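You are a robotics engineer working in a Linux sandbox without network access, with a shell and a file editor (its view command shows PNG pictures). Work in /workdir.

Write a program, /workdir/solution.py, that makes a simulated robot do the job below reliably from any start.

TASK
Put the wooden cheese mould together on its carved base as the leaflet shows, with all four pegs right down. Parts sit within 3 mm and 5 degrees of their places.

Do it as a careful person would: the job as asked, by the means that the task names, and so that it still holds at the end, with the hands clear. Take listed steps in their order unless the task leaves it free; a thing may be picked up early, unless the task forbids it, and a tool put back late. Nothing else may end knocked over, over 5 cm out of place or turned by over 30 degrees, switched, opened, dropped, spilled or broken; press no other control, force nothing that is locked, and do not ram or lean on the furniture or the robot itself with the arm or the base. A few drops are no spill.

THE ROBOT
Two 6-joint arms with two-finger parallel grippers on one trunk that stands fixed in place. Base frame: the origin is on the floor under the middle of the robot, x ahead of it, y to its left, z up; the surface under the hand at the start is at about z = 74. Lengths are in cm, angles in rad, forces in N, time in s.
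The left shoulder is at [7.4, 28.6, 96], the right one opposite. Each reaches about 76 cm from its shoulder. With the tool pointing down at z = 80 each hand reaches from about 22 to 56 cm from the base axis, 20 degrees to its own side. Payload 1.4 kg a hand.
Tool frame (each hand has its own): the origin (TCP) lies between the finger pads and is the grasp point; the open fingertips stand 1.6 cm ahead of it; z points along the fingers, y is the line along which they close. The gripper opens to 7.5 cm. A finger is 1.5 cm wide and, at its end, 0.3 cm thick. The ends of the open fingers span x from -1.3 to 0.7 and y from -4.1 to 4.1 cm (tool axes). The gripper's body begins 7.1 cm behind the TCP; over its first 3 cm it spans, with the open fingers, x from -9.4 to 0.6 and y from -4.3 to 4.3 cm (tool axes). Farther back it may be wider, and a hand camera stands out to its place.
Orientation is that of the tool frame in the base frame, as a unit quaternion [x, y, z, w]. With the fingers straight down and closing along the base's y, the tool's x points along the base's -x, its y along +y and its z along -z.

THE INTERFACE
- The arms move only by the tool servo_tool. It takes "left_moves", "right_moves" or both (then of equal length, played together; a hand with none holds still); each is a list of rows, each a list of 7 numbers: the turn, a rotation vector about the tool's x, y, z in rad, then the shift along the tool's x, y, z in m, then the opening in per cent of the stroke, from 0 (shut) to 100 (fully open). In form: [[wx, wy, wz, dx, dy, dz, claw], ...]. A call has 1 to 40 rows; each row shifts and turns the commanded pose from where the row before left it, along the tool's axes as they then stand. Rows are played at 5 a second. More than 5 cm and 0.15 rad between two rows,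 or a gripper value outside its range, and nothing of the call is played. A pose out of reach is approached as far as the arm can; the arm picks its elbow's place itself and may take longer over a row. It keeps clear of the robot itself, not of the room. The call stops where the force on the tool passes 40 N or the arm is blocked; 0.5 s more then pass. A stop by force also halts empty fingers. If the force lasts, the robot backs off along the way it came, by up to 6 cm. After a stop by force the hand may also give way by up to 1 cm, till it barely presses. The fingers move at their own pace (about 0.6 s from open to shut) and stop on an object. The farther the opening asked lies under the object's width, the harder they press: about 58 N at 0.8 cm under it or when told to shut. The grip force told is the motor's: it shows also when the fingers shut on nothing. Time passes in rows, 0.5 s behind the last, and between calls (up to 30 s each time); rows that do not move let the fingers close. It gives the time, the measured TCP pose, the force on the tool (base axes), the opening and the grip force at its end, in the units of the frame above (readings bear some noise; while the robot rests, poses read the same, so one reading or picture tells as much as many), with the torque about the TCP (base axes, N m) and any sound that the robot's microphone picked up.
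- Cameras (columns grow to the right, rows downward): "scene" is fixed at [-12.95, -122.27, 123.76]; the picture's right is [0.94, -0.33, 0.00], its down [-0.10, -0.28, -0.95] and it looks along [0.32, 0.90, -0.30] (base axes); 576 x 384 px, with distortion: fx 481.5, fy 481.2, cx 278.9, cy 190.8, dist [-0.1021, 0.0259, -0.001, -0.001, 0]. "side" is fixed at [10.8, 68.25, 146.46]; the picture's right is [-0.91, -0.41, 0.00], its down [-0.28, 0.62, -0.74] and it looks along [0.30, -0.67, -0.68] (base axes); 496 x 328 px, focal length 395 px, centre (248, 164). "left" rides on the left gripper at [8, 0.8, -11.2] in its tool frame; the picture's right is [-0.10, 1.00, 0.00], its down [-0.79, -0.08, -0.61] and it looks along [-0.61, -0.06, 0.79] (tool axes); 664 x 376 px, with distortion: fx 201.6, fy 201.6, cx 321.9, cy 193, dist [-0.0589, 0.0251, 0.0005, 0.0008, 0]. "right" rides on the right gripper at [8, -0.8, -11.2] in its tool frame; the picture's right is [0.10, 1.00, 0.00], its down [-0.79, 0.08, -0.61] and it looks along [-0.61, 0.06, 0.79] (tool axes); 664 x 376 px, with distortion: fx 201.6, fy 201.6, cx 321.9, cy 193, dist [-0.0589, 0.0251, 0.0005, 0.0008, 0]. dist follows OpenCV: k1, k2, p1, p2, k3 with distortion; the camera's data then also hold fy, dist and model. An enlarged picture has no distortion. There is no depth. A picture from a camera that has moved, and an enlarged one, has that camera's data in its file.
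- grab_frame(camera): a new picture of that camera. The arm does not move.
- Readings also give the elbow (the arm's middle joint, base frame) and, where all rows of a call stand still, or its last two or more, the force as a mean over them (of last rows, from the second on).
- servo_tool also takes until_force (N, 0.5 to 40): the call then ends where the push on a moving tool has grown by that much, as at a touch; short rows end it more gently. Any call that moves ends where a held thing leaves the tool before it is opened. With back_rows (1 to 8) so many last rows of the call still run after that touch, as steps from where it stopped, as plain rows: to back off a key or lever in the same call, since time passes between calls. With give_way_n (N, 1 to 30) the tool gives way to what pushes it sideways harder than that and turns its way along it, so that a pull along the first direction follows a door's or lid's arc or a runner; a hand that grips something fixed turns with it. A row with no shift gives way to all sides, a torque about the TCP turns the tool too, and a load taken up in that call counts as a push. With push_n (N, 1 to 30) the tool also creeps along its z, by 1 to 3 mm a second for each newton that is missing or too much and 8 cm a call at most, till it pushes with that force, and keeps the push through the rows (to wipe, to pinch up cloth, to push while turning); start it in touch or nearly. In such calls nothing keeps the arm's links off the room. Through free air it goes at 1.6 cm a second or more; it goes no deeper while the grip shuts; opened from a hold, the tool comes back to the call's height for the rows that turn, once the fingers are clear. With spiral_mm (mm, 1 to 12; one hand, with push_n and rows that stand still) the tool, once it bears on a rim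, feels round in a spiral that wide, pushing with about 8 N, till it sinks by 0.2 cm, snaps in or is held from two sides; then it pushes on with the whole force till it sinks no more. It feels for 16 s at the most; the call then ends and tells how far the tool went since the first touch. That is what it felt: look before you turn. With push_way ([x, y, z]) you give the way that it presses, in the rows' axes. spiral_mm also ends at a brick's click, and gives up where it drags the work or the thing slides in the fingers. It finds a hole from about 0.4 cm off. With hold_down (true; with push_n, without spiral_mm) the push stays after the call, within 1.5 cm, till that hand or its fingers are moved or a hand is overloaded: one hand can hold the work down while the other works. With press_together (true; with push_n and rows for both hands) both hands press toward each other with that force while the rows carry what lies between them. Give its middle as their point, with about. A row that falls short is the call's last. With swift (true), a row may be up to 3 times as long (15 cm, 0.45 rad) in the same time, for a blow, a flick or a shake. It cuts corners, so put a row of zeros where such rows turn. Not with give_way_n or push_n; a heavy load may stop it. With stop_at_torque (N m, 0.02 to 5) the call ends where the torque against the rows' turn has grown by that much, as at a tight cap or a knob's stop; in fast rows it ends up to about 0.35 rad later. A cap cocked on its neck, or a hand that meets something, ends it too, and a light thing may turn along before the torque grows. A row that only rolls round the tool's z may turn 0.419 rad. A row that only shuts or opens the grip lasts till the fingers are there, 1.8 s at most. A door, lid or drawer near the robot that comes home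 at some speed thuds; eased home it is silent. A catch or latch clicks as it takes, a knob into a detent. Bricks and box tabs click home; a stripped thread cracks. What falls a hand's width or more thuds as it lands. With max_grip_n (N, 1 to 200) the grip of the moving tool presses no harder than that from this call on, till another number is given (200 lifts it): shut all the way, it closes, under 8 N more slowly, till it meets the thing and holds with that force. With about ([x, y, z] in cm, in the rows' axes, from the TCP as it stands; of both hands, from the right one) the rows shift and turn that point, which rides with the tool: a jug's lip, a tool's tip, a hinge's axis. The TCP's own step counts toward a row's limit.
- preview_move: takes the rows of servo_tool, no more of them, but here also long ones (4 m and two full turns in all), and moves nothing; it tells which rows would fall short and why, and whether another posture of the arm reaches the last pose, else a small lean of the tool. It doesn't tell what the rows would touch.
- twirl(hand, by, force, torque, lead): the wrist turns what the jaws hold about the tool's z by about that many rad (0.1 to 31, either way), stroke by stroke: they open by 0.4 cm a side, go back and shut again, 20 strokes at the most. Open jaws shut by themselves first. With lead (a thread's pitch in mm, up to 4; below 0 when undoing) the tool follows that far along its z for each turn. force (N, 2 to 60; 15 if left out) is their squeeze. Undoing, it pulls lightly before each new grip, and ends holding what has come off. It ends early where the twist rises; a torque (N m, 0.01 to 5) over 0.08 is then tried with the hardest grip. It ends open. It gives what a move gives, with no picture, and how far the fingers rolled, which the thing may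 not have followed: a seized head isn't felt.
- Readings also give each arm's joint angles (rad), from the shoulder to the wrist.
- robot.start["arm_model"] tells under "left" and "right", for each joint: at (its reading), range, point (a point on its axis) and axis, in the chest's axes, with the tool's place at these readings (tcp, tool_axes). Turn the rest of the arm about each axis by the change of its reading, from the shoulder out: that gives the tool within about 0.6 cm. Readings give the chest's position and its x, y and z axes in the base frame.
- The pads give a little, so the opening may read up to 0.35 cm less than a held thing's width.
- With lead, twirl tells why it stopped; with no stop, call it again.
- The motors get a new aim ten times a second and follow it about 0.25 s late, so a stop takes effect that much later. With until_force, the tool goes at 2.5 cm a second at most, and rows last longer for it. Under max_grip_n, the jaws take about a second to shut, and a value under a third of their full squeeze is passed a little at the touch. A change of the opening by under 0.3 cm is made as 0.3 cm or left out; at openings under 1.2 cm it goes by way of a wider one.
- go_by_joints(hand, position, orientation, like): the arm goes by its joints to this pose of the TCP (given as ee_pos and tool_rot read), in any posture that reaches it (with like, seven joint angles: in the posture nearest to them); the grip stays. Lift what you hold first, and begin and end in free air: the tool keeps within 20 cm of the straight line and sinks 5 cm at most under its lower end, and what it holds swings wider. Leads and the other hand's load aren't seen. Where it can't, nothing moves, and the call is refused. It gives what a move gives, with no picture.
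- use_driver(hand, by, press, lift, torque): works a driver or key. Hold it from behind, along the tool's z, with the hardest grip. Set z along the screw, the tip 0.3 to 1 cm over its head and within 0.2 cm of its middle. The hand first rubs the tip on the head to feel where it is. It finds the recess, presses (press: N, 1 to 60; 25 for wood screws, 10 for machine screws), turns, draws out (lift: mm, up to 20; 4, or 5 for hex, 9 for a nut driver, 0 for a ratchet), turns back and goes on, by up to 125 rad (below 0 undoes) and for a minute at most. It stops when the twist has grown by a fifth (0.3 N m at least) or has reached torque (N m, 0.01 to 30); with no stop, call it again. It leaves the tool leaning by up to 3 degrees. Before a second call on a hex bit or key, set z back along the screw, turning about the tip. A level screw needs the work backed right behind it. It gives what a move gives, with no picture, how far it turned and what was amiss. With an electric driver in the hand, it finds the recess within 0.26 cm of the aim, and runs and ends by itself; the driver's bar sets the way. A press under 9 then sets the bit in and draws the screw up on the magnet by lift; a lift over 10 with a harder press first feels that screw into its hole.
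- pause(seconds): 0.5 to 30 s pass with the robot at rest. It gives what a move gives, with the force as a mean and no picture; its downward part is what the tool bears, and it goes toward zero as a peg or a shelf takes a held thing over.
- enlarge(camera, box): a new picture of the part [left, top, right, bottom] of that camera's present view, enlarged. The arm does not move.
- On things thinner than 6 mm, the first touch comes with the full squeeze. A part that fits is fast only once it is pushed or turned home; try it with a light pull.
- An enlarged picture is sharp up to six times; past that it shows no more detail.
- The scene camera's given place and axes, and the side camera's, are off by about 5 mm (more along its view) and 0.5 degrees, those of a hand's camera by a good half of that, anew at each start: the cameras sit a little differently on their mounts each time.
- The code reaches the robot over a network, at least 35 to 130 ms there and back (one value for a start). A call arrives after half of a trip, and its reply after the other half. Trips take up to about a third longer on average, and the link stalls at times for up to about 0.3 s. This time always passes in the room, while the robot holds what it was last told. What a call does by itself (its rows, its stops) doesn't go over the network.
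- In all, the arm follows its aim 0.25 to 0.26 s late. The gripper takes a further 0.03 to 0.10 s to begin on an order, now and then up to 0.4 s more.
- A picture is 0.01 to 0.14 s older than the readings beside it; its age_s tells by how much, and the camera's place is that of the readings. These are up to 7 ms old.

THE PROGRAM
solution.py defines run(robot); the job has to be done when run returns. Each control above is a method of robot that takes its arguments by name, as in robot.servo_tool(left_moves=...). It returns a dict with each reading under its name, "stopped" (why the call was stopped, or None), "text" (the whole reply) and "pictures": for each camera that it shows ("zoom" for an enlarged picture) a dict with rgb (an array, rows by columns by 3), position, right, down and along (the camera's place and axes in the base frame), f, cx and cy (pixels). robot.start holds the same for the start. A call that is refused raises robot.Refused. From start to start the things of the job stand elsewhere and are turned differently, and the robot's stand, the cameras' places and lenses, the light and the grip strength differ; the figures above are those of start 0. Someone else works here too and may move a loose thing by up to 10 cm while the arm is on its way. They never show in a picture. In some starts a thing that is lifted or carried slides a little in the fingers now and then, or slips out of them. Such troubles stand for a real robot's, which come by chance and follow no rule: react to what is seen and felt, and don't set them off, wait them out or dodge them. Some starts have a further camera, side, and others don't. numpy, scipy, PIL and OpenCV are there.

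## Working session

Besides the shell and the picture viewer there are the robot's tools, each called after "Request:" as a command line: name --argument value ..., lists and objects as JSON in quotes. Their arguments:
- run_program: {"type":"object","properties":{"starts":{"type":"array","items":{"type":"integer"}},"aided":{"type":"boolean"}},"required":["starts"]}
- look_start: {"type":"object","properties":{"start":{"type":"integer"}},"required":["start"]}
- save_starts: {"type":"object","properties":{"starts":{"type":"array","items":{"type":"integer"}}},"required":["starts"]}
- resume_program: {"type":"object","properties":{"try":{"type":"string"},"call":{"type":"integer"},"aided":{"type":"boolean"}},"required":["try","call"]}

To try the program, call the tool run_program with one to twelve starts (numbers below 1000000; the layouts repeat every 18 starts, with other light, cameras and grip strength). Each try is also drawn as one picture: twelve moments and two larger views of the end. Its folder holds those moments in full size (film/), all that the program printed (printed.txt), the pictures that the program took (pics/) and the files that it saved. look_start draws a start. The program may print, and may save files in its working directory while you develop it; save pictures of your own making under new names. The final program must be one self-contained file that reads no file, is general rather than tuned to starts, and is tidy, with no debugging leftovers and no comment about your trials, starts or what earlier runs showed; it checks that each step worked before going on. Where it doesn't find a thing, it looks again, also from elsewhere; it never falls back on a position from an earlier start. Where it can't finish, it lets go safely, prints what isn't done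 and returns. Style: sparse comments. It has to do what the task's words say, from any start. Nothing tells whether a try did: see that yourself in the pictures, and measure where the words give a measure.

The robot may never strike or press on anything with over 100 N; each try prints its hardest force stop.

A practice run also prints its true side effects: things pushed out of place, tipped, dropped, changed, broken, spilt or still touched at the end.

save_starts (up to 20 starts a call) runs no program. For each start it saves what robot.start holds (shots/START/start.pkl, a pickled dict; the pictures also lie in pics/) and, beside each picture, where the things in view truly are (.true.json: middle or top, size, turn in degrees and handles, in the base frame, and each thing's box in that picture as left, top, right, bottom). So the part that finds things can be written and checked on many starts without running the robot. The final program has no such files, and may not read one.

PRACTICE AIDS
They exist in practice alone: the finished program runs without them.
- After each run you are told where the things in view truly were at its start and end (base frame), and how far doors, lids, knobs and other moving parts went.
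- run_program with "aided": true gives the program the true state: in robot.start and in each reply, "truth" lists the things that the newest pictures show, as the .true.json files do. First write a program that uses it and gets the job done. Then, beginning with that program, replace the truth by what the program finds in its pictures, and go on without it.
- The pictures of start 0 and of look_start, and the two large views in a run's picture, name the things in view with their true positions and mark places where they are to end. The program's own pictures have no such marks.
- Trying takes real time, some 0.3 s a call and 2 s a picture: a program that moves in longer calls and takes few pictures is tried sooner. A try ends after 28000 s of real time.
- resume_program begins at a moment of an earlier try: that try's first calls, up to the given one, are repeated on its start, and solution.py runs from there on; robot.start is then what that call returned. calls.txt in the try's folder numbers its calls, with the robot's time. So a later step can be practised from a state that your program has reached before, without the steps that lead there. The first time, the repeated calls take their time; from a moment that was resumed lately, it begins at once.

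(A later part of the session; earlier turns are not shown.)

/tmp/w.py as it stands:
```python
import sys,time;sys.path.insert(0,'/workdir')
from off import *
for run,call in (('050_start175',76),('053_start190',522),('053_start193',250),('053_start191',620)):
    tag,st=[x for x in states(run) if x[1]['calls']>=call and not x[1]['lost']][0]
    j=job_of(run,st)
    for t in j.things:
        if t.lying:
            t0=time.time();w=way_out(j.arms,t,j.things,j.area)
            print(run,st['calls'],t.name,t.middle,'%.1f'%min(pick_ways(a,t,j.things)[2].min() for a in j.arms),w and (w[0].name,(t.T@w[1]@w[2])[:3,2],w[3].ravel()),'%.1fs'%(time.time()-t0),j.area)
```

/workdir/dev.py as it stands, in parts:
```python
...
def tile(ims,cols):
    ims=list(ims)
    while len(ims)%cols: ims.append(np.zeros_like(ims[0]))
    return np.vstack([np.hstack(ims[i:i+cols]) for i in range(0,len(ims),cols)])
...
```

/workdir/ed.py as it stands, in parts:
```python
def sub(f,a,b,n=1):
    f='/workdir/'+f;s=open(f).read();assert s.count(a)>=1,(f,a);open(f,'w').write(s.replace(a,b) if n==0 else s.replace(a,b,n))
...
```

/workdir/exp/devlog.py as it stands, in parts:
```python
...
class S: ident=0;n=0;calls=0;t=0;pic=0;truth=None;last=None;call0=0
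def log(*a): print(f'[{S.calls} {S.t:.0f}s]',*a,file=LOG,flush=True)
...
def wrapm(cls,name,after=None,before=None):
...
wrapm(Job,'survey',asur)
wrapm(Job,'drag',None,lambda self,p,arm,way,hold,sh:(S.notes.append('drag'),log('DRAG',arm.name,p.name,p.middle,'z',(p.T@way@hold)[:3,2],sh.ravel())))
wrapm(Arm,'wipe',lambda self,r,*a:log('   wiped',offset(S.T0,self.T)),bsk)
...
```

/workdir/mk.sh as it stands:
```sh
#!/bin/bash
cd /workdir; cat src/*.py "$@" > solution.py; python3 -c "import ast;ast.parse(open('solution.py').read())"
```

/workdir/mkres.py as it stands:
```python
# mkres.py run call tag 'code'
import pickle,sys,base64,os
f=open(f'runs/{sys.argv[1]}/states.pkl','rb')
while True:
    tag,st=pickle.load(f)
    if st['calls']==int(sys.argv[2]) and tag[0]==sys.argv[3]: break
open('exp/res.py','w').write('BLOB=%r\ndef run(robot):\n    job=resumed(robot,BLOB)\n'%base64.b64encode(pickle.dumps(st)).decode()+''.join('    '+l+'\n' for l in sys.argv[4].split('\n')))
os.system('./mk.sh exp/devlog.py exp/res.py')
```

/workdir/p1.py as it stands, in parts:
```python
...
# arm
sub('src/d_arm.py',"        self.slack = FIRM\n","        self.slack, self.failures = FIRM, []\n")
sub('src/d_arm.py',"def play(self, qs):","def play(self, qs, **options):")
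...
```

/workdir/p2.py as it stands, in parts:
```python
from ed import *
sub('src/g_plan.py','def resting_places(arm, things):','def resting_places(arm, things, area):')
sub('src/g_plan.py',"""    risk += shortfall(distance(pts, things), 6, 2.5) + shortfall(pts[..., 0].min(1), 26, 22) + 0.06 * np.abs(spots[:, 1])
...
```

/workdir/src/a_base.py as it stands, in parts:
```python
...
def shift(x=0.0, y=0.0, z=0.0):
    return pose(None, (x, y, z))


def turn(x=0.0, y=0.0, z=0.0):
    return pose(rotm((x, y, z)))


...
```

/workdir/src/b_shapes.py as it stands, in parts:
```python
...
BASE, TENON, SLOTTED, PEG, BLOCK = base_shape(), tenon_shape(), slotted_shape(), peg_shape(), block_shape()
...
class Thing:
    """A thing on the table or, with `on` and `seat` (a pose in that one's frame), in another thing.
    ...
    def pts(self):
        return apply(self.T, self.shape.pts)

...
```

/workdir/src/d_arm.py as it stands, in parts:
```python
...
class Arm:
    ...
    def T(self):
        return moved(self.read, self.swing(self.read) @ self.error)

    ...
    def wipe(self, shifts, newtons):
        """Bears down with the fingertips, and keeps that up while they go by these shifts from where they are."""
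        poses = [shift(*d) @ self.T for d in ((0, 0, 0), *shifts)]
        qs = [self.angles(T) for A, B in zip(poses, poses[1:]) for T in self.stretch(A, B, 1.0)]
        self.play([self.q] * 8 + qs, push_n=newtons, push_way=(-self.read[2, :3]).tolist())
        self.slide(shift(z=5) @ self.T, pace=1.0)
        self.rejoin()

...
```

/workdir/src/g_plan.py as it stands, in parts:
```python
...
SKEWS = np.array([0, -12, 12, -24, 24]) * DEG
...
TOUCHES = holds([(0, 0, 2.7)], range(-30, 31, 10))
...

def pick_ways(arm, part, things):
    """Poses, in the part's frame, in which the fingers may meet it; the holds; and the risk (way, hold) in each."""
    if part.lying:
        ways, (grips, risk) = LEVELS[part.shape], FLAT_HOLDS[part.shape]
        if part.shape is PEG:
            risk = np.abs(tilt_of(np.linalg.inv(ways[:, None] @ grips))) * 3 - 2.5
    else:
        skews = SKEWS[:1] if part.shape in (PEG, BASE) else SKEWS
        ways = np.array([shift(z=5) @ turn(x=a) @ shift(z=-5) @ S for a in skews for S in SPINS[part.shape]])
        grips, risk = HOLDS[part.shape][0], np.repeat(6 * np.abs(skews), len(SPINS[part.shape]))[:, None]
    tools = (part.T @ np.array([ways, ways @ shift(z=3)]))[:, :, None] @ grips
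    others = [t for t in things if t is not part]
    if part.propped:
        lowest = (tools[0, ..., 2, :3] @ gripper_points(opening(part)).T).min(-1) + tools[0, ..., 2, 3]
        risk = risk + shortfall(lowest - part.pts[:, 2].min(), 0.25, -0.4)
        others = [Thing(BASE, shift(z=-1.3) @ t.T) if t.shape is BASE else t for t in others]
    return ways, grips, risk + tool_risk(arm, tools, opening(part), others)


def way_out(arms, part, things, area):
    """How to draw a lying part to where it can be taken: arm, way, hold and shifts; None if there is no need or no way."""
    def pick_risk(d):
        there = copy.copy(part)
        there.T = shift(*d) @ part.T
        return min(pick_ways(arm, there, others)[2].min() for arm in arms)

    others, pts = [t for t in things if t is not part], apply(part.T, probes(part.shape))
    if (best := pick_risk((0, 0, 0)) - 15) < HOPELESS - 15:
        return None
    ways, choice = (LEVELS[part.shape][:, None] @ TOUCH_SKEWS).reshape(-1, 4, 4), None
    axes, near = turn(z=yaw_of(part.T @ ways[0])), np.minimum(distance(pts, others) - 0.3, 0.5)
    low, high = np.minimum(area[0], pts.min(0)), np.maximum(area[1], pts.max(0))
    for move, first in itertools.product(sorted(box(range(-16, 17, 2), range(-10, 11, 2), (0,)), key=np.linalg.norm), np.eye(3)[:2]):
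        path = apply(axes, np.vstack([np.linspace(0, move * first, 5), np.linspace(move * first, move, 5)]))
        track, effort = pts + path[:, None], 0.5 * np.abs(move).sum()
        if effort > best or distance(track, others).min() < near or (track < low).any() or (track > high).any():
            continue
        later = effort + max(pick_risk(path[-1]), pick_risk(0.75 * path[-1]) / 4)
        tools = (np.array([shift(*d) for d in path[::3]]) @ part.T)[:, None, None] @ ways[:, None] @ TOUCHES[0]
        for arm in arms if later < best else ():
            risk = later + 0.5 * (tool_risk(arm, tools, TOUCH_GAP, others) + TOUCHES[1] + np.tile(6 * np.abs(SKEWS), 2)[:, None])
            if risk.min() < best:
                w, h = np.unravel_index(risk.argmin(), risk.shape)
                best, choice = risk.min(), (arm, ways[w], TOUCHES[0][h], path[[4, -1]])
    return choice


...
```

View /tmp/m.jpg

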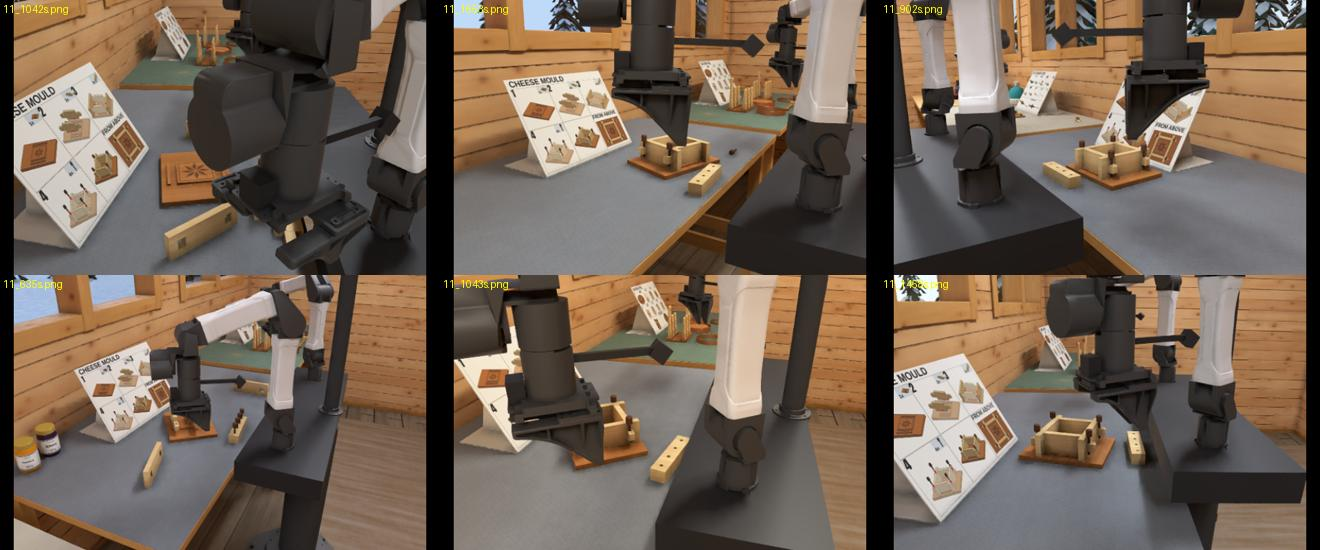

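```bash
cd /workdir && cat > /tmp/p9.py <<'EOF'
import sys;sys.path.insert(0,'/workdir')
from ed import *
sub('src/g_plan.py','''    low, high = np.minimum(area[0], pts.min(0)), np.maximum(area[1], pts.max(0))
''','''    room = np.vstack([*area, *(area[0] * (1, 0, 1) + (0, y, 0) for y in (-42, 42)), pts])
''')
sub('src/g_plan.py','(track < low).any() or (track > high).any():','(track < room.min(0)).any() or (track > room.max(0)).any():')
EOF
python3 /tmp/p9.py; python3 /tmp/w.py | cut -c1-190; ./mk.sh exp/devlog.py exp/e12.py; sed -i "s/^wrapm(Job,'lift',None,lambda self,arm,part,way,hold,risk:part.propped.*//" exp/e22.py; cat >> exp/devlog.py <<'EOF'
wrapm(Job,'lift',None,lambda self,arm,part,way,hold,risk:part.propped and (log('PROPPED',arm.name,part.name,part.middle,part.T[2,:3],'hold',hold[:3,3],'tool z',(part.T@way@hold)[:3,2],'risk %.1f'%risk),S.notes.append('prop')))
EOF
./mk.sh exp/devlog.py exp/e12.py
```

```text
050_start175 77 tenon wall [18.97 15.50 74.80] 61.4 ('left', array([-0.40, -0.17, -0.90]), array([ 0.11, 10.00,  0.00,  6.11,  9.93,  0.00])) 2.5s (array([ 22.00, -45.00,  74.00]), array([53
053_start190 522 peg [33.47 -5.64 75.07] 63.0 ('left', array([ 0.51,  0.13, -0.85]), array([ 1.99, -0.20,  0.00,  1.79, -2.19,  0.00])) 0.3s (array([ 32.25, -36.73,  74.00]), array([70.38, 4
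053_start193 252 slotted wall [39.43 14.12 74.39] 45.7 ('left', array([ 0.00, -0.00, -1.00]), array([ 0.00,  0.00,  0.00, -0.34,  1.97,  0.00])) 0.6s (array([ 18.58, -50.32,  74.00]), array(
053_start191 622 peg [23.38 17.14 77.32] 47.9 ('left', array([-0.11, -0.04, -0.99]), array([3.95, 0.64, 0.00, 3.95, 0.64, 0.00])) 1.3s (array([ 15.83, -27.03,  74.00]), array([53.88, 40.69, 
```

Request:
run_program --starts '[175]' --aided true

```text
start 175: the program ran to its end; ended at 635 s after 394 calls; force stops 0; side effects: none; picture: runs/054_start175/film.png
truly, at the start (base frame, cm): carved mould base middle [41.8, -1.0, 75.0], turned -79.0 degrees; tenon wall middle [19.6, 13.8, 77.0], turned 90.0 degrees; slotted wall middle [37.8, 21.9, 77.0], turned 132.0 degrees; tenon wall middle [31.9, -41.7, 77.0], turned -111.0 degrees; slotted wall middle [38.6, -21.1, 77.0], turned 70.0 degrees; mould peg middle [25.2, 13.5, 78.0], turned -91.0 degrees; mould peg middle [25.1, 9.5, 78.0], turned -91.0 degrees; mould peg middle [25.1, 5.5, 78.0], turned -91.0 degrees; mould peg middle [25.0, 1.5, 78.0], turned -91.0 degrees; peg block middle [25.1, 7.5, 75.6], turned -91.0 degrees; leaflet middle [69.4, 4.7, 87.3], turned -97.0 degrees
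truly, at the end (base frame, cm): carved mould base middle [41.6, -1.0, 75.0], turned -78.0 degrees; tenon wall middle [47.2, 0.3, 78.4], turned 101.0 degrees; slotted wall middle [40.4, 4.8, 78.4], turned 102.0 degrees; tenon wall middle [35.9, -2.0, 78.4], turned -78.0 degrees; slotted wall middle [42.7, -6.7, 78.4], turned 102.0 degrees; mould peg middle [48.6, -6.7, 79.8], turned -77.0 degrees; mould peg middle [37.3, -9.1, 79.8], turned 42.0 degrees; mould peg middle [45.8, 7.3, 79.8], turned -63.0 degrees; mould peg middle [34.5, 4.9, 79.8], turned -79.0 degrees; peg block middle [25.2, 7.4, 75.6], turned -91.0 degrees
[] [] 391 p0.11 p0.15 p0.21 p0.25 s0.11 s0.13 t0.13 t0.21
```

```bash
cd /workdir && grep -E ">> survey" runs/050_start175/log.txt | head -3; grep -E ">> survey" runs/053_start190/log.txt | head -4; python3 mkres.py 050_start175 $(grep -E ">> survey" runs/050_start175/log.txt | sed -n 2p | sed -E 's/^\[([0-9]+).*/\1/') survey "until(job,'set_down',1)"
```

```text
[0 0s] >> survey
[48 81s] >> survey
[80 161s] >> survey
[0 0s] >> survey
[64 113s] >> survey
[502 864s] >> survey
[549 946s] >> survey
```

Request:
resume_program --try "050_start175" --call 48 --aided true

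```text
start 175: the program ran to its end; ended at 940 s after 456 calls; force stops 0; side effects: none; picture: runs/055_start175/film.png
truly, at the start (base frame, cm): carved mould base middle [41.8, -1.0, 75.0], turned -79.0 degrees; tenon wall middle [19.6, 13.8, 77.0], turned 90.0 degrees; slotted wall middle [37.8, 21.9, 77.0], turned 132.0 degrees; tenon wall middle [31.9, -41.7, 77.0], turned -111.0 degrees; slotted wall middle [38.6, -21.1, 77.0], turned 70.0 degrees; mould peg middle [25.2, 13.5, 78.0], turned -91.0 degrees; mould peg middle [25.1, 9.5, 78.0], turned -91.0 degrees; mould peg middle [25.1, 5.5, 78.0], turned -91.0 degrees; mould peg middle [25.0, 1.5, 78.0], turned -91.0 degrees; peg block middle [25.1, 7.5, 75.6], turned -91.0 degrees; leaflet middle [69.4, 4.7, 87.3], turned -97.0 degrees
truly, at the end (base frame, cm): carved mould base middle [41.8, -1.0, 75.0], turned -79.0 degrees; tenon wall middle [34.5, -27.4, 77.0], turned -18.0 degrees; slotted wall middle [37.8, 21.9, 77.0], turned 132.0 degrees; tenon wall middle [31.9, -41.7, 77.0], turned -111.0 degrees; slotted wall middle [38.6, -21.1, 77.0], turned 70.0 degrees; mould peg middle [25.4, 14.0, 78.0], turned -78.0 degrees; mould peg middle [25.3, 9.9, 78.0], turned -96.0 degrees; mould peg middle [24.9, 6.0, 78.0], turned -79.0 degrees; mould peg middle [24.5, 1.9, 78.0], turned -106.0 degrees; peg block middle [25.1, 8.0, 75.6], turned -94.0 degrees
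Starting over from what is there: the left arm fell short
Starting over from what is there: the left arm fell short
Starting over from what is there: the left hand missed the tenon wall
enough
['drag', 'drag', 'drag', 'drag', 'prop', 'prop', 'drag', 'drag', 'prop', 'prop'] 453 p10.01 p10.77 p10.80 p13.09 s15.10 s17.50 t25.38 t39.83
```

```bash
cd /workdir && grep -E "DRAG|wiped|TROUBLE|PROPPED|TEXT|FOUND tenon wall \[[12]|FOUND peg block|claw 0" runs/055_start175/log.txt | sed -E 's/ +/ /g; s/^\[([0-9]+) [0-9]+s\]/\1/; s/tool z/z/' | cut -c1-210
```

```text
33 FOUND peg block [26.10 7.49 75.60] true-est [-0.90 0.01 -0.00] yaw 1
33 FOUND tenon wall [20.18 15.29 74.71] true-est [0.12 0.21 0.09] yaw 1
33 DRAG left tenon wall [20.18 15.29 74.71] z [-0.22 -0.18 -0.96] [ 0.13 10.00 0.00 4.13 9.95 0.00]
51 wiped [ 2.86 9.54 4.53 -0.02 0.03 0.01]
79 FOUND tenon wall [21.82 23.05 74.78] true-est [-0.02 0.25 0.02] yaw 1
79 FOUND peg block [26.18 7.46 75.60] true-est [-0.88 0.04 0.00] yaw 1
79 DRAG left tenon wall [21.82 23.05 74.78] z [-0.20 0.02 -0.98] [ 0.00 0.00 0.00 1.98 -0.25 0.00]
98 wiped [ 0.25 -0.06 4.37 0.01 0.05 -0.00]
126 FOUND tenon wall [21.82 23.04 74.77] true-est [-0.02 0.26 0.03] yaw 1
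126 FOUND peg block [26.15 7.48 75.60] true-est [-0.85 0.02 -0.00] yaw 1
126 DRAG left tenon wall [21.82 23.04 74.77] z [-0.23 -0.32 -0.92] [ 0.00 0.00 0.00 1.99 -0.24 0.00]
143 wiped [0.13 0.02 4.61 0.01 0.05 0.00]
172 FOUND peg block [26.14 7.47 75.60] true-est [-0.84 0.03 -0.00] yaw 1
172 FOUND tenon wall [21.67 23.12 74.87] true-est [ 0.13 0.18 -0.07] yaw 1
172 DRAG left tenon wall [21.67 23.12 74.87] z [-0.24 -0.48 -0.85] [ 0.00 0.00 0.00 1.99 -0.24 0.00]
190 wiped [ 0.90 -0.57 4.06 -0.03 0.03 0.00]
219 FOUND peg block [26.18 7.48 75.60] true-est [-0.88 0.02 -0.00] yaw 1
219 FOUND tenon wall [22.32 22.95 74.77] true-est [0.08 0.15 0.03] yaw 1
219 PROPPED left tenon wall [22.32 22.95 74.77] [-0.00 1.00 0.01] hold [2.76 0.00 1.66] z [ 0.02 0.35 -0.94] risk 6.2
223 TEXT servo_tool left hand out of reach, approached as far as the arm can: row 28 (row 28: the arm would meet the robot's body; short by 0.4 cm and 0.0 rad)
224 TROUBLE the left arm fell short
256 FOUND peg block [26.15 7.50 75.60] true-est [-0.85 0.00 -0.00] yaw 1
256 FOUND tenon wall [22.33 22.95 74.73] true-est [0.07 0.15 0.07] yaw 1
256 PROPPED left tenon wall [22.33 22.95 74.73] [-0.01 1.00 0.01] hold [3.18 0.00 1.68] z [-0.03 -0.25 -0.97] risk 6.6
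262 TEXT servo_tool left hand out of reach, approached as far as the arm can: row 2 (row 2: the arm would meet the robot's body; short by 0.9 cm and 0.017 rad)
263 TROUBLE the left arm fell short
294 FOUND peg block [26.16 7.47 75.60] true-est [-0.86 0.03 -0.00] yaw 1
294 FOUND tenon wall [22.36 22.91 74.68] true-est [0.04 0.19 0.12] yaw 1
294 DRAG left tenon wall [22.36 22.91 74.68] z [-0.15 0.19 -0.97] [0.35 3.98 0.00 4.34 3.63 0.00]
312 wiped [ 3.93 3.24 2.46 -0.01 -0.01 0.00]
341 FOUND peg block [26.09 8.59 75.60] true-est [-0.99 0.01 -0.00] yaw 1
341 FOUND tenon wall [22.35 22.86 74.62] true-est [0.05 0.24 0.18] yaw 1
341 DRAG left tenon wall [22.35 22.86 74.62] z [-0.19 0.36 -0.91] [0.34 3.99 0.00 4.32 3.65 0.00]
358 wiped [ 2.71 3.34 3.64 -0.01 0.06 -0.01]
387 FOUND peg block [26.05 8.62 75.60] true-est [-0.95 -0.02 -0.00] yaw 1
387 FOUND tenon wall [24.57 25.67 74.54] true-est [0.03 0.33 0.26] yaw 1
387 PROPPED left tenon wall [24.57 25.67 74.54] [0.01 1.00 0.00] hold [2.94 0.00 1.70] z [ 0.01 0.09 -1.00] risk 3.2
399 claw 0 1.54
399 TROUBLE the left hand missed the tenon wall
434 FOUND peg block [26.00 8.54 75.60] true-est [-0.90 -0.04 -0.00] yaw 1
434 FOUND tenon wall [24.62 25.44 76.87] true-est [-0.02 0.26 0.13] yaw 0
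434 PROPPED right tenon wall [24.62 25.44 76.87] [-0.00 0.00 1.00] hold [-1.85 0.00 4.91] z [ 0.05 0.50 -0.87] risk 0.0
443 claw 0 1.54
```

```bash
cd /workdir && cat > /tmp/p10.py <<'EOF'
import sys;sys.path.insert(0,'/workdir')
from ed import *
sub('src/d_arm.py','''        """Bears down with the fingertips, and keeps that up while they go by these shifts from where they are."""
        poses = [shift(*d) @ self.T for d in ((0, 0, 0), *shifts)]
''','''        """Bears down with the fingertips, and keeps that up while they go by these shifts, each with a lead."""
        shifts = [d * (1 + 2 / np.linalg.norm(d)) for d in shifts if d.any()]
        poses = [shift(*d) @ self.T for d in np.cumsum([np.zeros(3), *shifts], axis=0)]
''')
sub('src/g_plan.py','path[[4, -1]])','(path[4], path[-1] - path[4]))')
sub('src/g_plan.py','''        others = [Thing(BASE, shift(z=-1.3) @ t.T) if t.shape is BASE else t for t in others]
''','''        others = obstacles(others)
''')
sub('src/g_plan.py','''    if part.propped:
        lowest''','''    if part.propped or part.lying:
        lowest''')
sub('src/g_plan.py','''def pick_ways(''','''def obstacles(things):
    """What a hand has to mind when it goes right down: it may brush the base, and a row of pegs is like a wall."""
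    rows = [Thing(BLOCK, shift(z=4.3) @ block.T) for block in {t.on for t in things} if block and block.shape is BLOCK]
    return rows + [Thing(BASE, shift(z=-1.3) @ t.T) if t.shape is BASE else t for t in things]


def pick_ways(''')
sub('src/g_plan.py','TOUCH_GAP, others) + TOUCHES[1] + np.tile(6 * np.abs(SKEWS), 2)[:, None])','TOUCH_GAP, obstacles(others)) + awkward)')
sub('src/g_plan.py','''    axes, near = turn(z=yaw''','''    awkward = TOUCHES[1] + np.tile(6 * np.abs(SKEWS), 2)[:, None]
    axes, near = turn(z=yaw''')
sub('exp/devlog.py','sh.ravel()','np.ravel(sh)')
EOF
python3 /tmp/p10.py; sed -i 's/w\[3\].ravel()/np.ravel(w[3])/' /tmp/w.py; python3 /tmp/w.py | cut -c1-190;python3 mkres.py 050_start175 48 survey "until(job,'set_down',1)"
```

```text
050_start175 77 tenon wall [18.97 15.50 74.80] 61.4 ('left', array([-0.39, -0.34, -0.86]), array([ 0.11, 10.00,  0.00,  6.00, -0.07,  0.00])) 3.0s (array([ 22.00, -45.00,  74.00]), array([53
053_start190 522 peg [33.47 -5.64 75.07] 63.0 ('left', array([ 0.51,  0.13, -0.85]), array([ 1.99, -0.20,  0.00, -0.20, -1.99,  0.00])) 0.3s (array([ 32.25, -36.73,  74.00]), array([70.38, 4
053_start193 252 slotted wall [39.43 14.12 74.39] 45.7 ('left', array([ 0.00, -0.00, -1.00]), array([ 0.00,  0.00,  0.00, -0.34,  1.97,  0.00])) 0.6s (array([ 18.58, -50.32,  74.00]), array(
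053_start191 622 peg [23.38 17.14 77.32] 78.6 ('left', array([-0.61,  0.06, -0.79]), array([3.95, 0.64, 0.00, 0.00, 0.00, 0.00])) 6.6s (array([ 15.83, -27.03,  74.00]), array([53.88, 40.69, 
```

Request:
resume_program --try "050_start175" --call 48 --aided true

```text
start 175: the program ran to its end; ended at 489 s after 207 calls; force stops 0; side effects: none; picture: runs/056_start175/film.png
truly, at the start (base frame, cm): carved mould base middle [41.8, -1.0, 75.0], turned -79.0 degrees; tenon wall middle [19.6, 13.8, 77.0], turned 90.0 degrees; slotted wall middle [37.8, 21.9, 77.0], turned 132.0 degrees; tenon wall middle [31.9, -41.7, 77.0], turned -111.0 degrees; slotted wall middle [38.6, -21.1, 77.0], turned 70.0 degrees; mould peg middle [25.2, 13.5, 78.0], turned -91.0 degrees; mould peg middle [25.1, 9.5, 78.0], turned -91.0 degrees; mould peg middle [25.1, 5.5, 78.0], turned -91.0 degrees; mould peg middle [25.0, 1.5, 78.0], turned -91.0 degrees; peg block middle [25.1, 7.5, 75.6], turned -91.0 degrees; leaflet middle [69.4, 4.7, 87.3], turned -97.0 degrees
truly, at the end (base frame, cm): carved mould base middle [41.8, -1.0, 75.0], turned -79.0 degrees; tenon wall middle [40.4, -29.8, 77.0], turned -19.0 degrees; slotted wall middle [37.8, 21.9, 77.0], turned 132.0 degrees; tenon wall middle [31.9, -41.7, 77.0], turned -111.0 degrees; slotted wall middle [38.6, -21.1, 77.0], turned 70.0 degrees; mould peg middle [25.6, 13.5, 78.0], turned -92.0 degrees; mould peg middle [25.4, 9.5, 78.0], turned -92.0 degrees; mould peg middle [25.2, 5.5, 78.0], turned -92.0 degrees; mould peg middle [25.1, 1.5, 78.0], turned -92.0 degrees; peg block middle [25.3, 7.5, 75.6], turned -92.0 degrees
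Starting over from what is there: the left arm fell short
enough
['drag', 'prop', 'drag', 'prop'] 204 p10.36 p10.50 p12.61 p9.68 s15.10 s17.50 t28.06 t39.83
```

```bash
cd /workdir && ls && wc -l src/*.py && cat mk.sh && cp -r src src_056
```

```text
R.pkl
bench.pkl
bench.py
bench_mk.py
dev.py
ed.py
exp
gbench.py
gs.py
kin0.py
lay.py
lay2.py
lg.sh
log.txt
looks.pkl
mk.sh
mkres.py
mont.py
mont2.py
off.py
p1.py
p2.py
p3.py
p4.py
pics
pl.py
plays.pkl
resid.py
runs
shots
solution.py
src
src_034
src_039b
src_043
src_047
src_051
st.py
start0
states.pkl
t1.py
t10.py
t11.py
t12.py
t13.py
t14.py
t15.py
t16.py
t17.py
t18.py
t2.py
t20.py
t21.py
t22.py
t23.py
t24.py
t25.py
t26.py
t3.py
t30.py
t31.py
t32.py
t33.py
t34.py
t35.py
t3b.py
t4.py
t5.py
t6.py
t7.py
t8.py
t9.py
t_ik.py
v
worst.py
  117 src/a_base.py
  166 src/b_shapes.py
  252 src/c_fit.py
  213 src/d_arm.py
  179 src/e_world.py
  226 src/f_find.py
  240 src/g_plan.py
  561 src/h_job.py
    7 src/i_run.py
 1961 total
#!/bin/bash
cd /workdir; cat src/*.py "$@" > solution.py; python3 -c "import ast;ast.parse(open('solution.py').read())"
```

```bash
cd /workdir && cat src/a_base.py src/b_shapes.py
```

```text
import contextlib
import copy
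import functools
import itertools

import cv2
import numpy as np
from scipy.spatial import ConvexHull
from scipy.spatial.transform import Rotation as Rot

UP = np.array([0.0, 0.0, 1.0])
DEG = np.pi / 180


def pose(R=None, p=(0, 0, 0)):
    T = np.eye(4)
    if R is not None:
        T[:3, :3] = R
    T[:3, 3] = p
    return T


def inv(T):
    return pose(T[:3, :3].T, -T[:3, :3].T @ T[:3, 3])


def rotm(v):
    return cv2.Rodrigues(np.asarray(v, float))[0]


def rotv(R):
    return Rot.from_matrix(R[:3, :3]).as_rotvec()


def shift(x=0.0, y=0.0, z=0.0):
    return pose(None, (x, y, z))


def turn(x=0.0, y=0.0, z=0.0):
    return pose(rotm((x, y, z)))


def flat(x, y, z, yaw):
    return pose(rotm((0, 0, yaw)), (x, y, z))


def spins(n):
    return np.array([turn(z=2 * np.pi * k / n) for k in range(n)])


def yaw_of(T):
    return np.arctan2(T[1, 0], T[0, 0])


def apply(T, pts):
    return np.asarray(pts, float) @ T[:3, :3].T + T[:3, 3]


def wrap(a, period=2 * np.pi):
    return (a + period / 2) % period - period / 2


def between(A, B, t):
    return pose(A[:3, :3] @ rotm(rotv(inv(A) @ B) * t), A[:3, 3] + t * (B[:3, 3] - A[:3, 3]))


def offset(A, B):
    """Shift and turn from A to B, in world axes."""
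    return np.r_[B[:3, 3] - A[:3, 3], rotv(B[:3, :3] @ A[:3, :3].T)]


def moved(T, d):
    return pose(rotm(d[3:]) @ T[:3, :3], T[:3, 3] + d[:3])


DOWN = turn(y=np.pi)

LOW = np.array([-2.58, -1.53, 0.035, -1.535, -1.535, -2.059])
HIGH = -LOW
HIGH[1:3] = 2.05, 3.05
UPPER, FORE, FORE_BEND = 26.4, np.hypot(24.5, 6.0), np.arctan2(6.0, 24.5)


def joints(side, T):
    """Azimuth, shoulder, elbow, wrist pitch, yaw and roll for tool poses; and the spare reach in cm."""
    x, z = T[..., :3, 0], T[..., :3, 2]
    w = T[..., :3, 3] - 16.63 * z - 4.4 * x - (6.0, 30.0 * side, 96.0)
    az = np.arctan2(w[..., 1], w[..., 0])
    out = np.stack([np.cos(az), np.sin(az), 0 * az], -1)
    lean = np.arctan2((z * out).sum(-1), -z[..., 2])
    q5 = np.arcsin(np.clip(z[..., 1] * out[..., 0] - z[..., 0] * out[..., 1], -1, 1))
    fwd = np.cos(lean)[..., None] * out + np.sin(lean)[..., None] * UP
    q6 = np.arctan2((x * np.cross(z, fwd)).sum(-1), -(x * fwd).sum(-1))
    r = np.hypot(w[..., 0], w[..., 1]) - 2.0 - 7.4 * np.sin(lean)
    h = w[..., 2] + 7.4 * np.cos(lean)
    d = np.hypot(r, h)
    bend = np.arccos(np.clip((d * d - UPPER ** 2 - FORE ** 2) / (2 * UPPER * FORE), -1, 0.98))
    q2 = np.arctan2(r, h) - np.arctan2(FORE * np.sin(bend), UPPER + FORE * np.cos(bend))
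    q3 = bend + FORE_BEND
    return np.stack([az, q2, q3, np.pi - lean - q2 - q3, q5, q6], -1), UPPER + FORE - d


def tool_pose(side, q):
    T = flat(6.0, 30.0 * side, 96.0, q[0]) @ shift(2.0) @ turn(y=q[1]) @ shift(z=UPPER) @ turn(y=q[2] - np.pi / 2)
    T = T @ shift(24.5, 0, 6.0) @ turn(y=q[3] - np.pi / 2) @ shift(z=-7.4) @ turn(x=q[4]) @ turn(z=q[5])
    return T @ shift(-4.4, 0, -16.63) @ DOWN


def jacobian(side, q, point=(0, 0, 0)):
    at = tool_pose(side, q) @ shift(*point)
    return np.array([offset(at, tool_pose(side, q + d) @ shift(*point)) for d in np.eye(6) * 1e-3]).T * 1e3


def leeway(side, T):
    """How far tool poses lie inside the arm's reach, in about cm; below 0 they are out of it."""
    q, spare = joints(side, T)
    return np.minimum(spare, 20 * np.minimum(q - LOW, HIGH - q).min(-1))


# ---------------------------------------------------------------- shapes (cm)

TABLE_Z = 74.0
DECK, BASE_H = 1.4, 2.0
WALL_H, THICK = 6.0, 1.6
SEAT = 5.82
HOLE_X, GAUGE_X, TENON_TOP = 7.2, 4.0, 4.1
PEG_LEN, PEG_SHAFT = 7.0, 5.2
BLOCK_SEATS = [shift(x, 0, 0.5) for x in (-6, -2, 2, 6)]

GREY, PALE, ORANGE, BROWN, BLACK = range(5)
TINT = np.array([[0.0, 0.0], [0.16, 0.42], [0.5, 0.6], [0.5, 0.28], [0.03, 0.03]])
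SHADE = np.array([0.3, 0.0, 0.3, 1.1, 1.1])


class Solid:
    """A convex piece: its planes, and its edges with the two planes that meet in each."""

    def __init__(self, pts):
        self.pts = np.asarray(pts, float)
        hull = ConvexHull(self.pts)
        _, first, face = np.unique(hull.equations.round(4) + 0.0, axis=0, return_index=True, return_inverse=True)
        face = face.ravel()
        self.planes = hull.equations[first]
        self.edges = np.array([[*np.delete(tri, k), face[i], face[j]]
                               for i, tri in enumerate(hull.simplices)
                               for k, j in enumerate(hull.neighbors[i]) if j > i and face[i] != face[j]])


class Shape:
    """Convex pieces, and marks on them: segments (from, to) that are dark to their left, or thin dark lines."""

    def __init__(self, colour, pieces, marks=(), lines=()):
        self.colour = colour
        self.solids = [Solid(p) for p in pieces]
        self.marks = np.array(marks, float).reshape(-1, 2, 3)
        self.lines = np.array(lines, float).reshape(-1, 2, 3)
        self.pts = np.vstack([s.pts for s in self.solids])
        self.middle = (self.pts.min(0) + self.pts.max(0)) / 2


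def box(xs, ys, zs):
    return np.array([[x, y, z] for x in xs for y in ys for z in zs], float)


def bevelled(xs, ys, zs, c):
    pts = box(xs, ys, zs)
    return np.vstack([pts - c * np.sign(pts - pts.mean(0)) * (1 - axis) for axis in np.eye(3)])


def ring(r, z, x=0.0, n=20):
    a = np.arange(n) * 2 * np.pi / n
    return np.c_[x + r * np.cos(a), r * np.sin(a), np.full(n, z)]


def loop(pts):
    return list(zip(pts, np.roll(pts, -1, axis=0)))


def base_shape():
    pieces = [bevelled((-11.5, 11.5), (-9, 9), (0, DECK), 0.13)]
    pieces += [bevelled((-4.92, 4.92), ys, (1, BASE_H), 0.07).clip((-9, -9, DECK)) for ys in ((-4.92, 4.92), (6.72, 7.42), (-6.72, -7.42))]
    petal = np.array([[0.34, 0, 0], [1.98, -0.6, 0], [3.95, 0, 0], [1.98, 0.6, 0]]) + BASE_H * UP
    star = [e for k in range(8) for e in loop(apply(turn(z=k * np.pi / 4), petal))]
    frame = loop(np.array([[1, 1, 0], [-1, 1, 0], [-1, -1, 0], [1, -1, 0]]) * 4.27 + BASE_H * UP)
    return Shape(ORANGE, pieces, star, frame)


def tenon_shape():
    pieces, holes = [box((-5, 5), (-0.8, 0.8), (0, WALL_H))], []
    for s in (-1, 1):
        pieces.append(np.vstack([box((s * 5, s * 8.6), (-0.8, 0.8), (1.9, TENON_TOP)), box((s * 9,), (-0.58, 0.58), (2.12, 3.88))]))
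        holes += loop(ring(0.41, TENON_TOP, s * HOLE_X))
    return Shape(PALE, pieces, holes)


def slotted_shape():
    y, z = (-0.8, 0.8), (1.75, 4.25)
    pieces = [box((-8.6, 8.6), y, (0, z[0])), box((-8.6, 8.6), y, (z[1], WALL_H)), box((-4.92, 4.92), y, z)]
    return Shape(PALE, pieces + [box((s * 6.72, s * 8.6), y, z) for s in (-1, 1)])


def peg_shape():
    head = [ring(0.84, PEG_SHAFT)] + [ring(0.62 + 0.22 * np.cos(a), PEG_LEN - 0.22 + 0.22 * np.sin(a)) for a in np.arange(5) * np.pi / 8]
    return Shape(BROWN, [np.vstack([ring(0.2, 0), ring(0.35, 0.55), ring(0.35, PEG_SHAFT)]), np.vstack(head)])


def block_shape():
    return Shape(PALE, [box((-8, 8), (-1.8, 1.8), (0, 3.2))], [e for T in BLOCK_SEATS for e in loop(ring(0.41, 3.2, T[0, 3]))])


# A finger in the tool frame: height behind the TCP, back edge, thickness.
FINGER = np.array([[-1.42, -0.44, 0.24], [-0.8, -1.06, 0.36], [0.8, -2.3, 0.61], [1.6, -2.81, 0.81], [3.2, -5.0, 1.46],
                   [4.7, -9.5, 1.95], [6.4, -9.5, 2.2]])


def finger_shape(side):
    cuts = [box((0.62, back), (0, side * thick), (-h,)) for h, back, thick in FINGER]
    return Shape(BLACK, [np.vstack(pair) for pair in zip(cuts, cuts[1:])])


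BASE, TENON, SLOTTED, PEG, BLOCK = base_shape(), tenon_shape(), slotted_shape(), peg_shape(), block_shape()
FINGERS = {s: finger_shape(s) for s in (-1, 1)}
PALM = Shape(BLACK, [box((-9.5, 0.8), (-4.4, 4.4), (-9.2, -6.2)), box((-7.4, -1.4), (-3, 3), (-20, -9.2))])
STAND = Shape(BLACK, [box((-20, 16.4), (-41.5, 41.5), (79, 86))])
COLUMN = Shape(BLACK, [box((-6.3, 6.3), (-6.3, 6.3), (86, 106))])
NAMES = {BASE: 'base', TENON: 'tenon wall', SLOTTED: 'slotted wall', PEG: 'peg', BLOCK: 'peg block'}


class Thing:
    """A thing on the table or, with `on` and `seat` (a pose in that one's frame), in another thing.
    A `propped` one has fallen on or against something, and may have any height and tilt."""

    def __init__(self, shape, T, on=None, seat=None):
        self.shape, self.name, self.T, self.on, self.seat = shape, NAMES.get(shape), T, on, seat
        self.wall, self.propped = shape in (TENON, SLOTTED), False
        self.share, self.mends, self.relays, self.drags = np.nan, 0, 0, 0

    @property
    def middle(self):
        return apply(self.T, self.shape.middle)

    @property
    def pts(self):
        return apply(self.T, self.shape.pts)

    @property
    def lying(self):
        return self.T[2, 2] < 0.66 if self.propped else abs(self.T[2, 2]) < 0.45

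    @property
    def stray(self):
        """Shift and turn from its seat."""
        T = inv(self.on.T @ self.seat) @ self.T
        return np.r_[T[:3, 3], rotv(T)]


def around(pts, margin):
    return (pts[:, None] + box((-margin, margin), (-margin, margin), (-margin / 2, margin / 2))).reshape(-1, 3)


def gripper_points(gap):
    h = np.array([-1.42, -0.4, 0.8, 2, 3.2, 4.7, 6.4])
    back, thick = np.interp(h, FINGER[:, 0], FINGER[:, 1]), np.interp(h, FINGER[:, 0], FINGER[:, 2])
    fingers = [np.c_[0.62 + (back - 0.62) * u, s * (gap / 2 + thick), -h] for u in (0, 0.5, 1) for s in (-1, 1)]
    palm = [box((-9.5, -4.4, 0.8), (-4.4, 0, 4.4), (-6.2,)), box((-9.5,), (-4.4, 4.4), (-10.1,))]
    return np.vstack(fingers + palm + [box((7.3, 10), (-2, 0, 2), (-10.6, -12.5))])


def distance(pts, things):
    """The least distance from each set of points to the things' bounding boxes."""
    least = np.full(pts.shape[:-2], 99.0)
    for t in things:
        local = apply(inv(t.T), pts)
        d = np.maximum(t.shape.pts.min(0) - local, local - t.shape.pts.max(0))
        least = np.minimum(least, (np.linalg.norm(np.maximum(d, 0), axis=-1) + np.minimum(d.max(-1), 0)).min(-1))
    return least


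def clearance(tools, gap, things):
    return distance(gripper_points(gap) @ tools[..., :3, :3].swapaxes(-1, -2) + tools[..., None, :3, 3], things)


ROBOT = [Thing(STAND, np.eye(4)), Thing(COLUMN, shift(6, 30)), Thing(COLUMN, shift(6, -30))]
```

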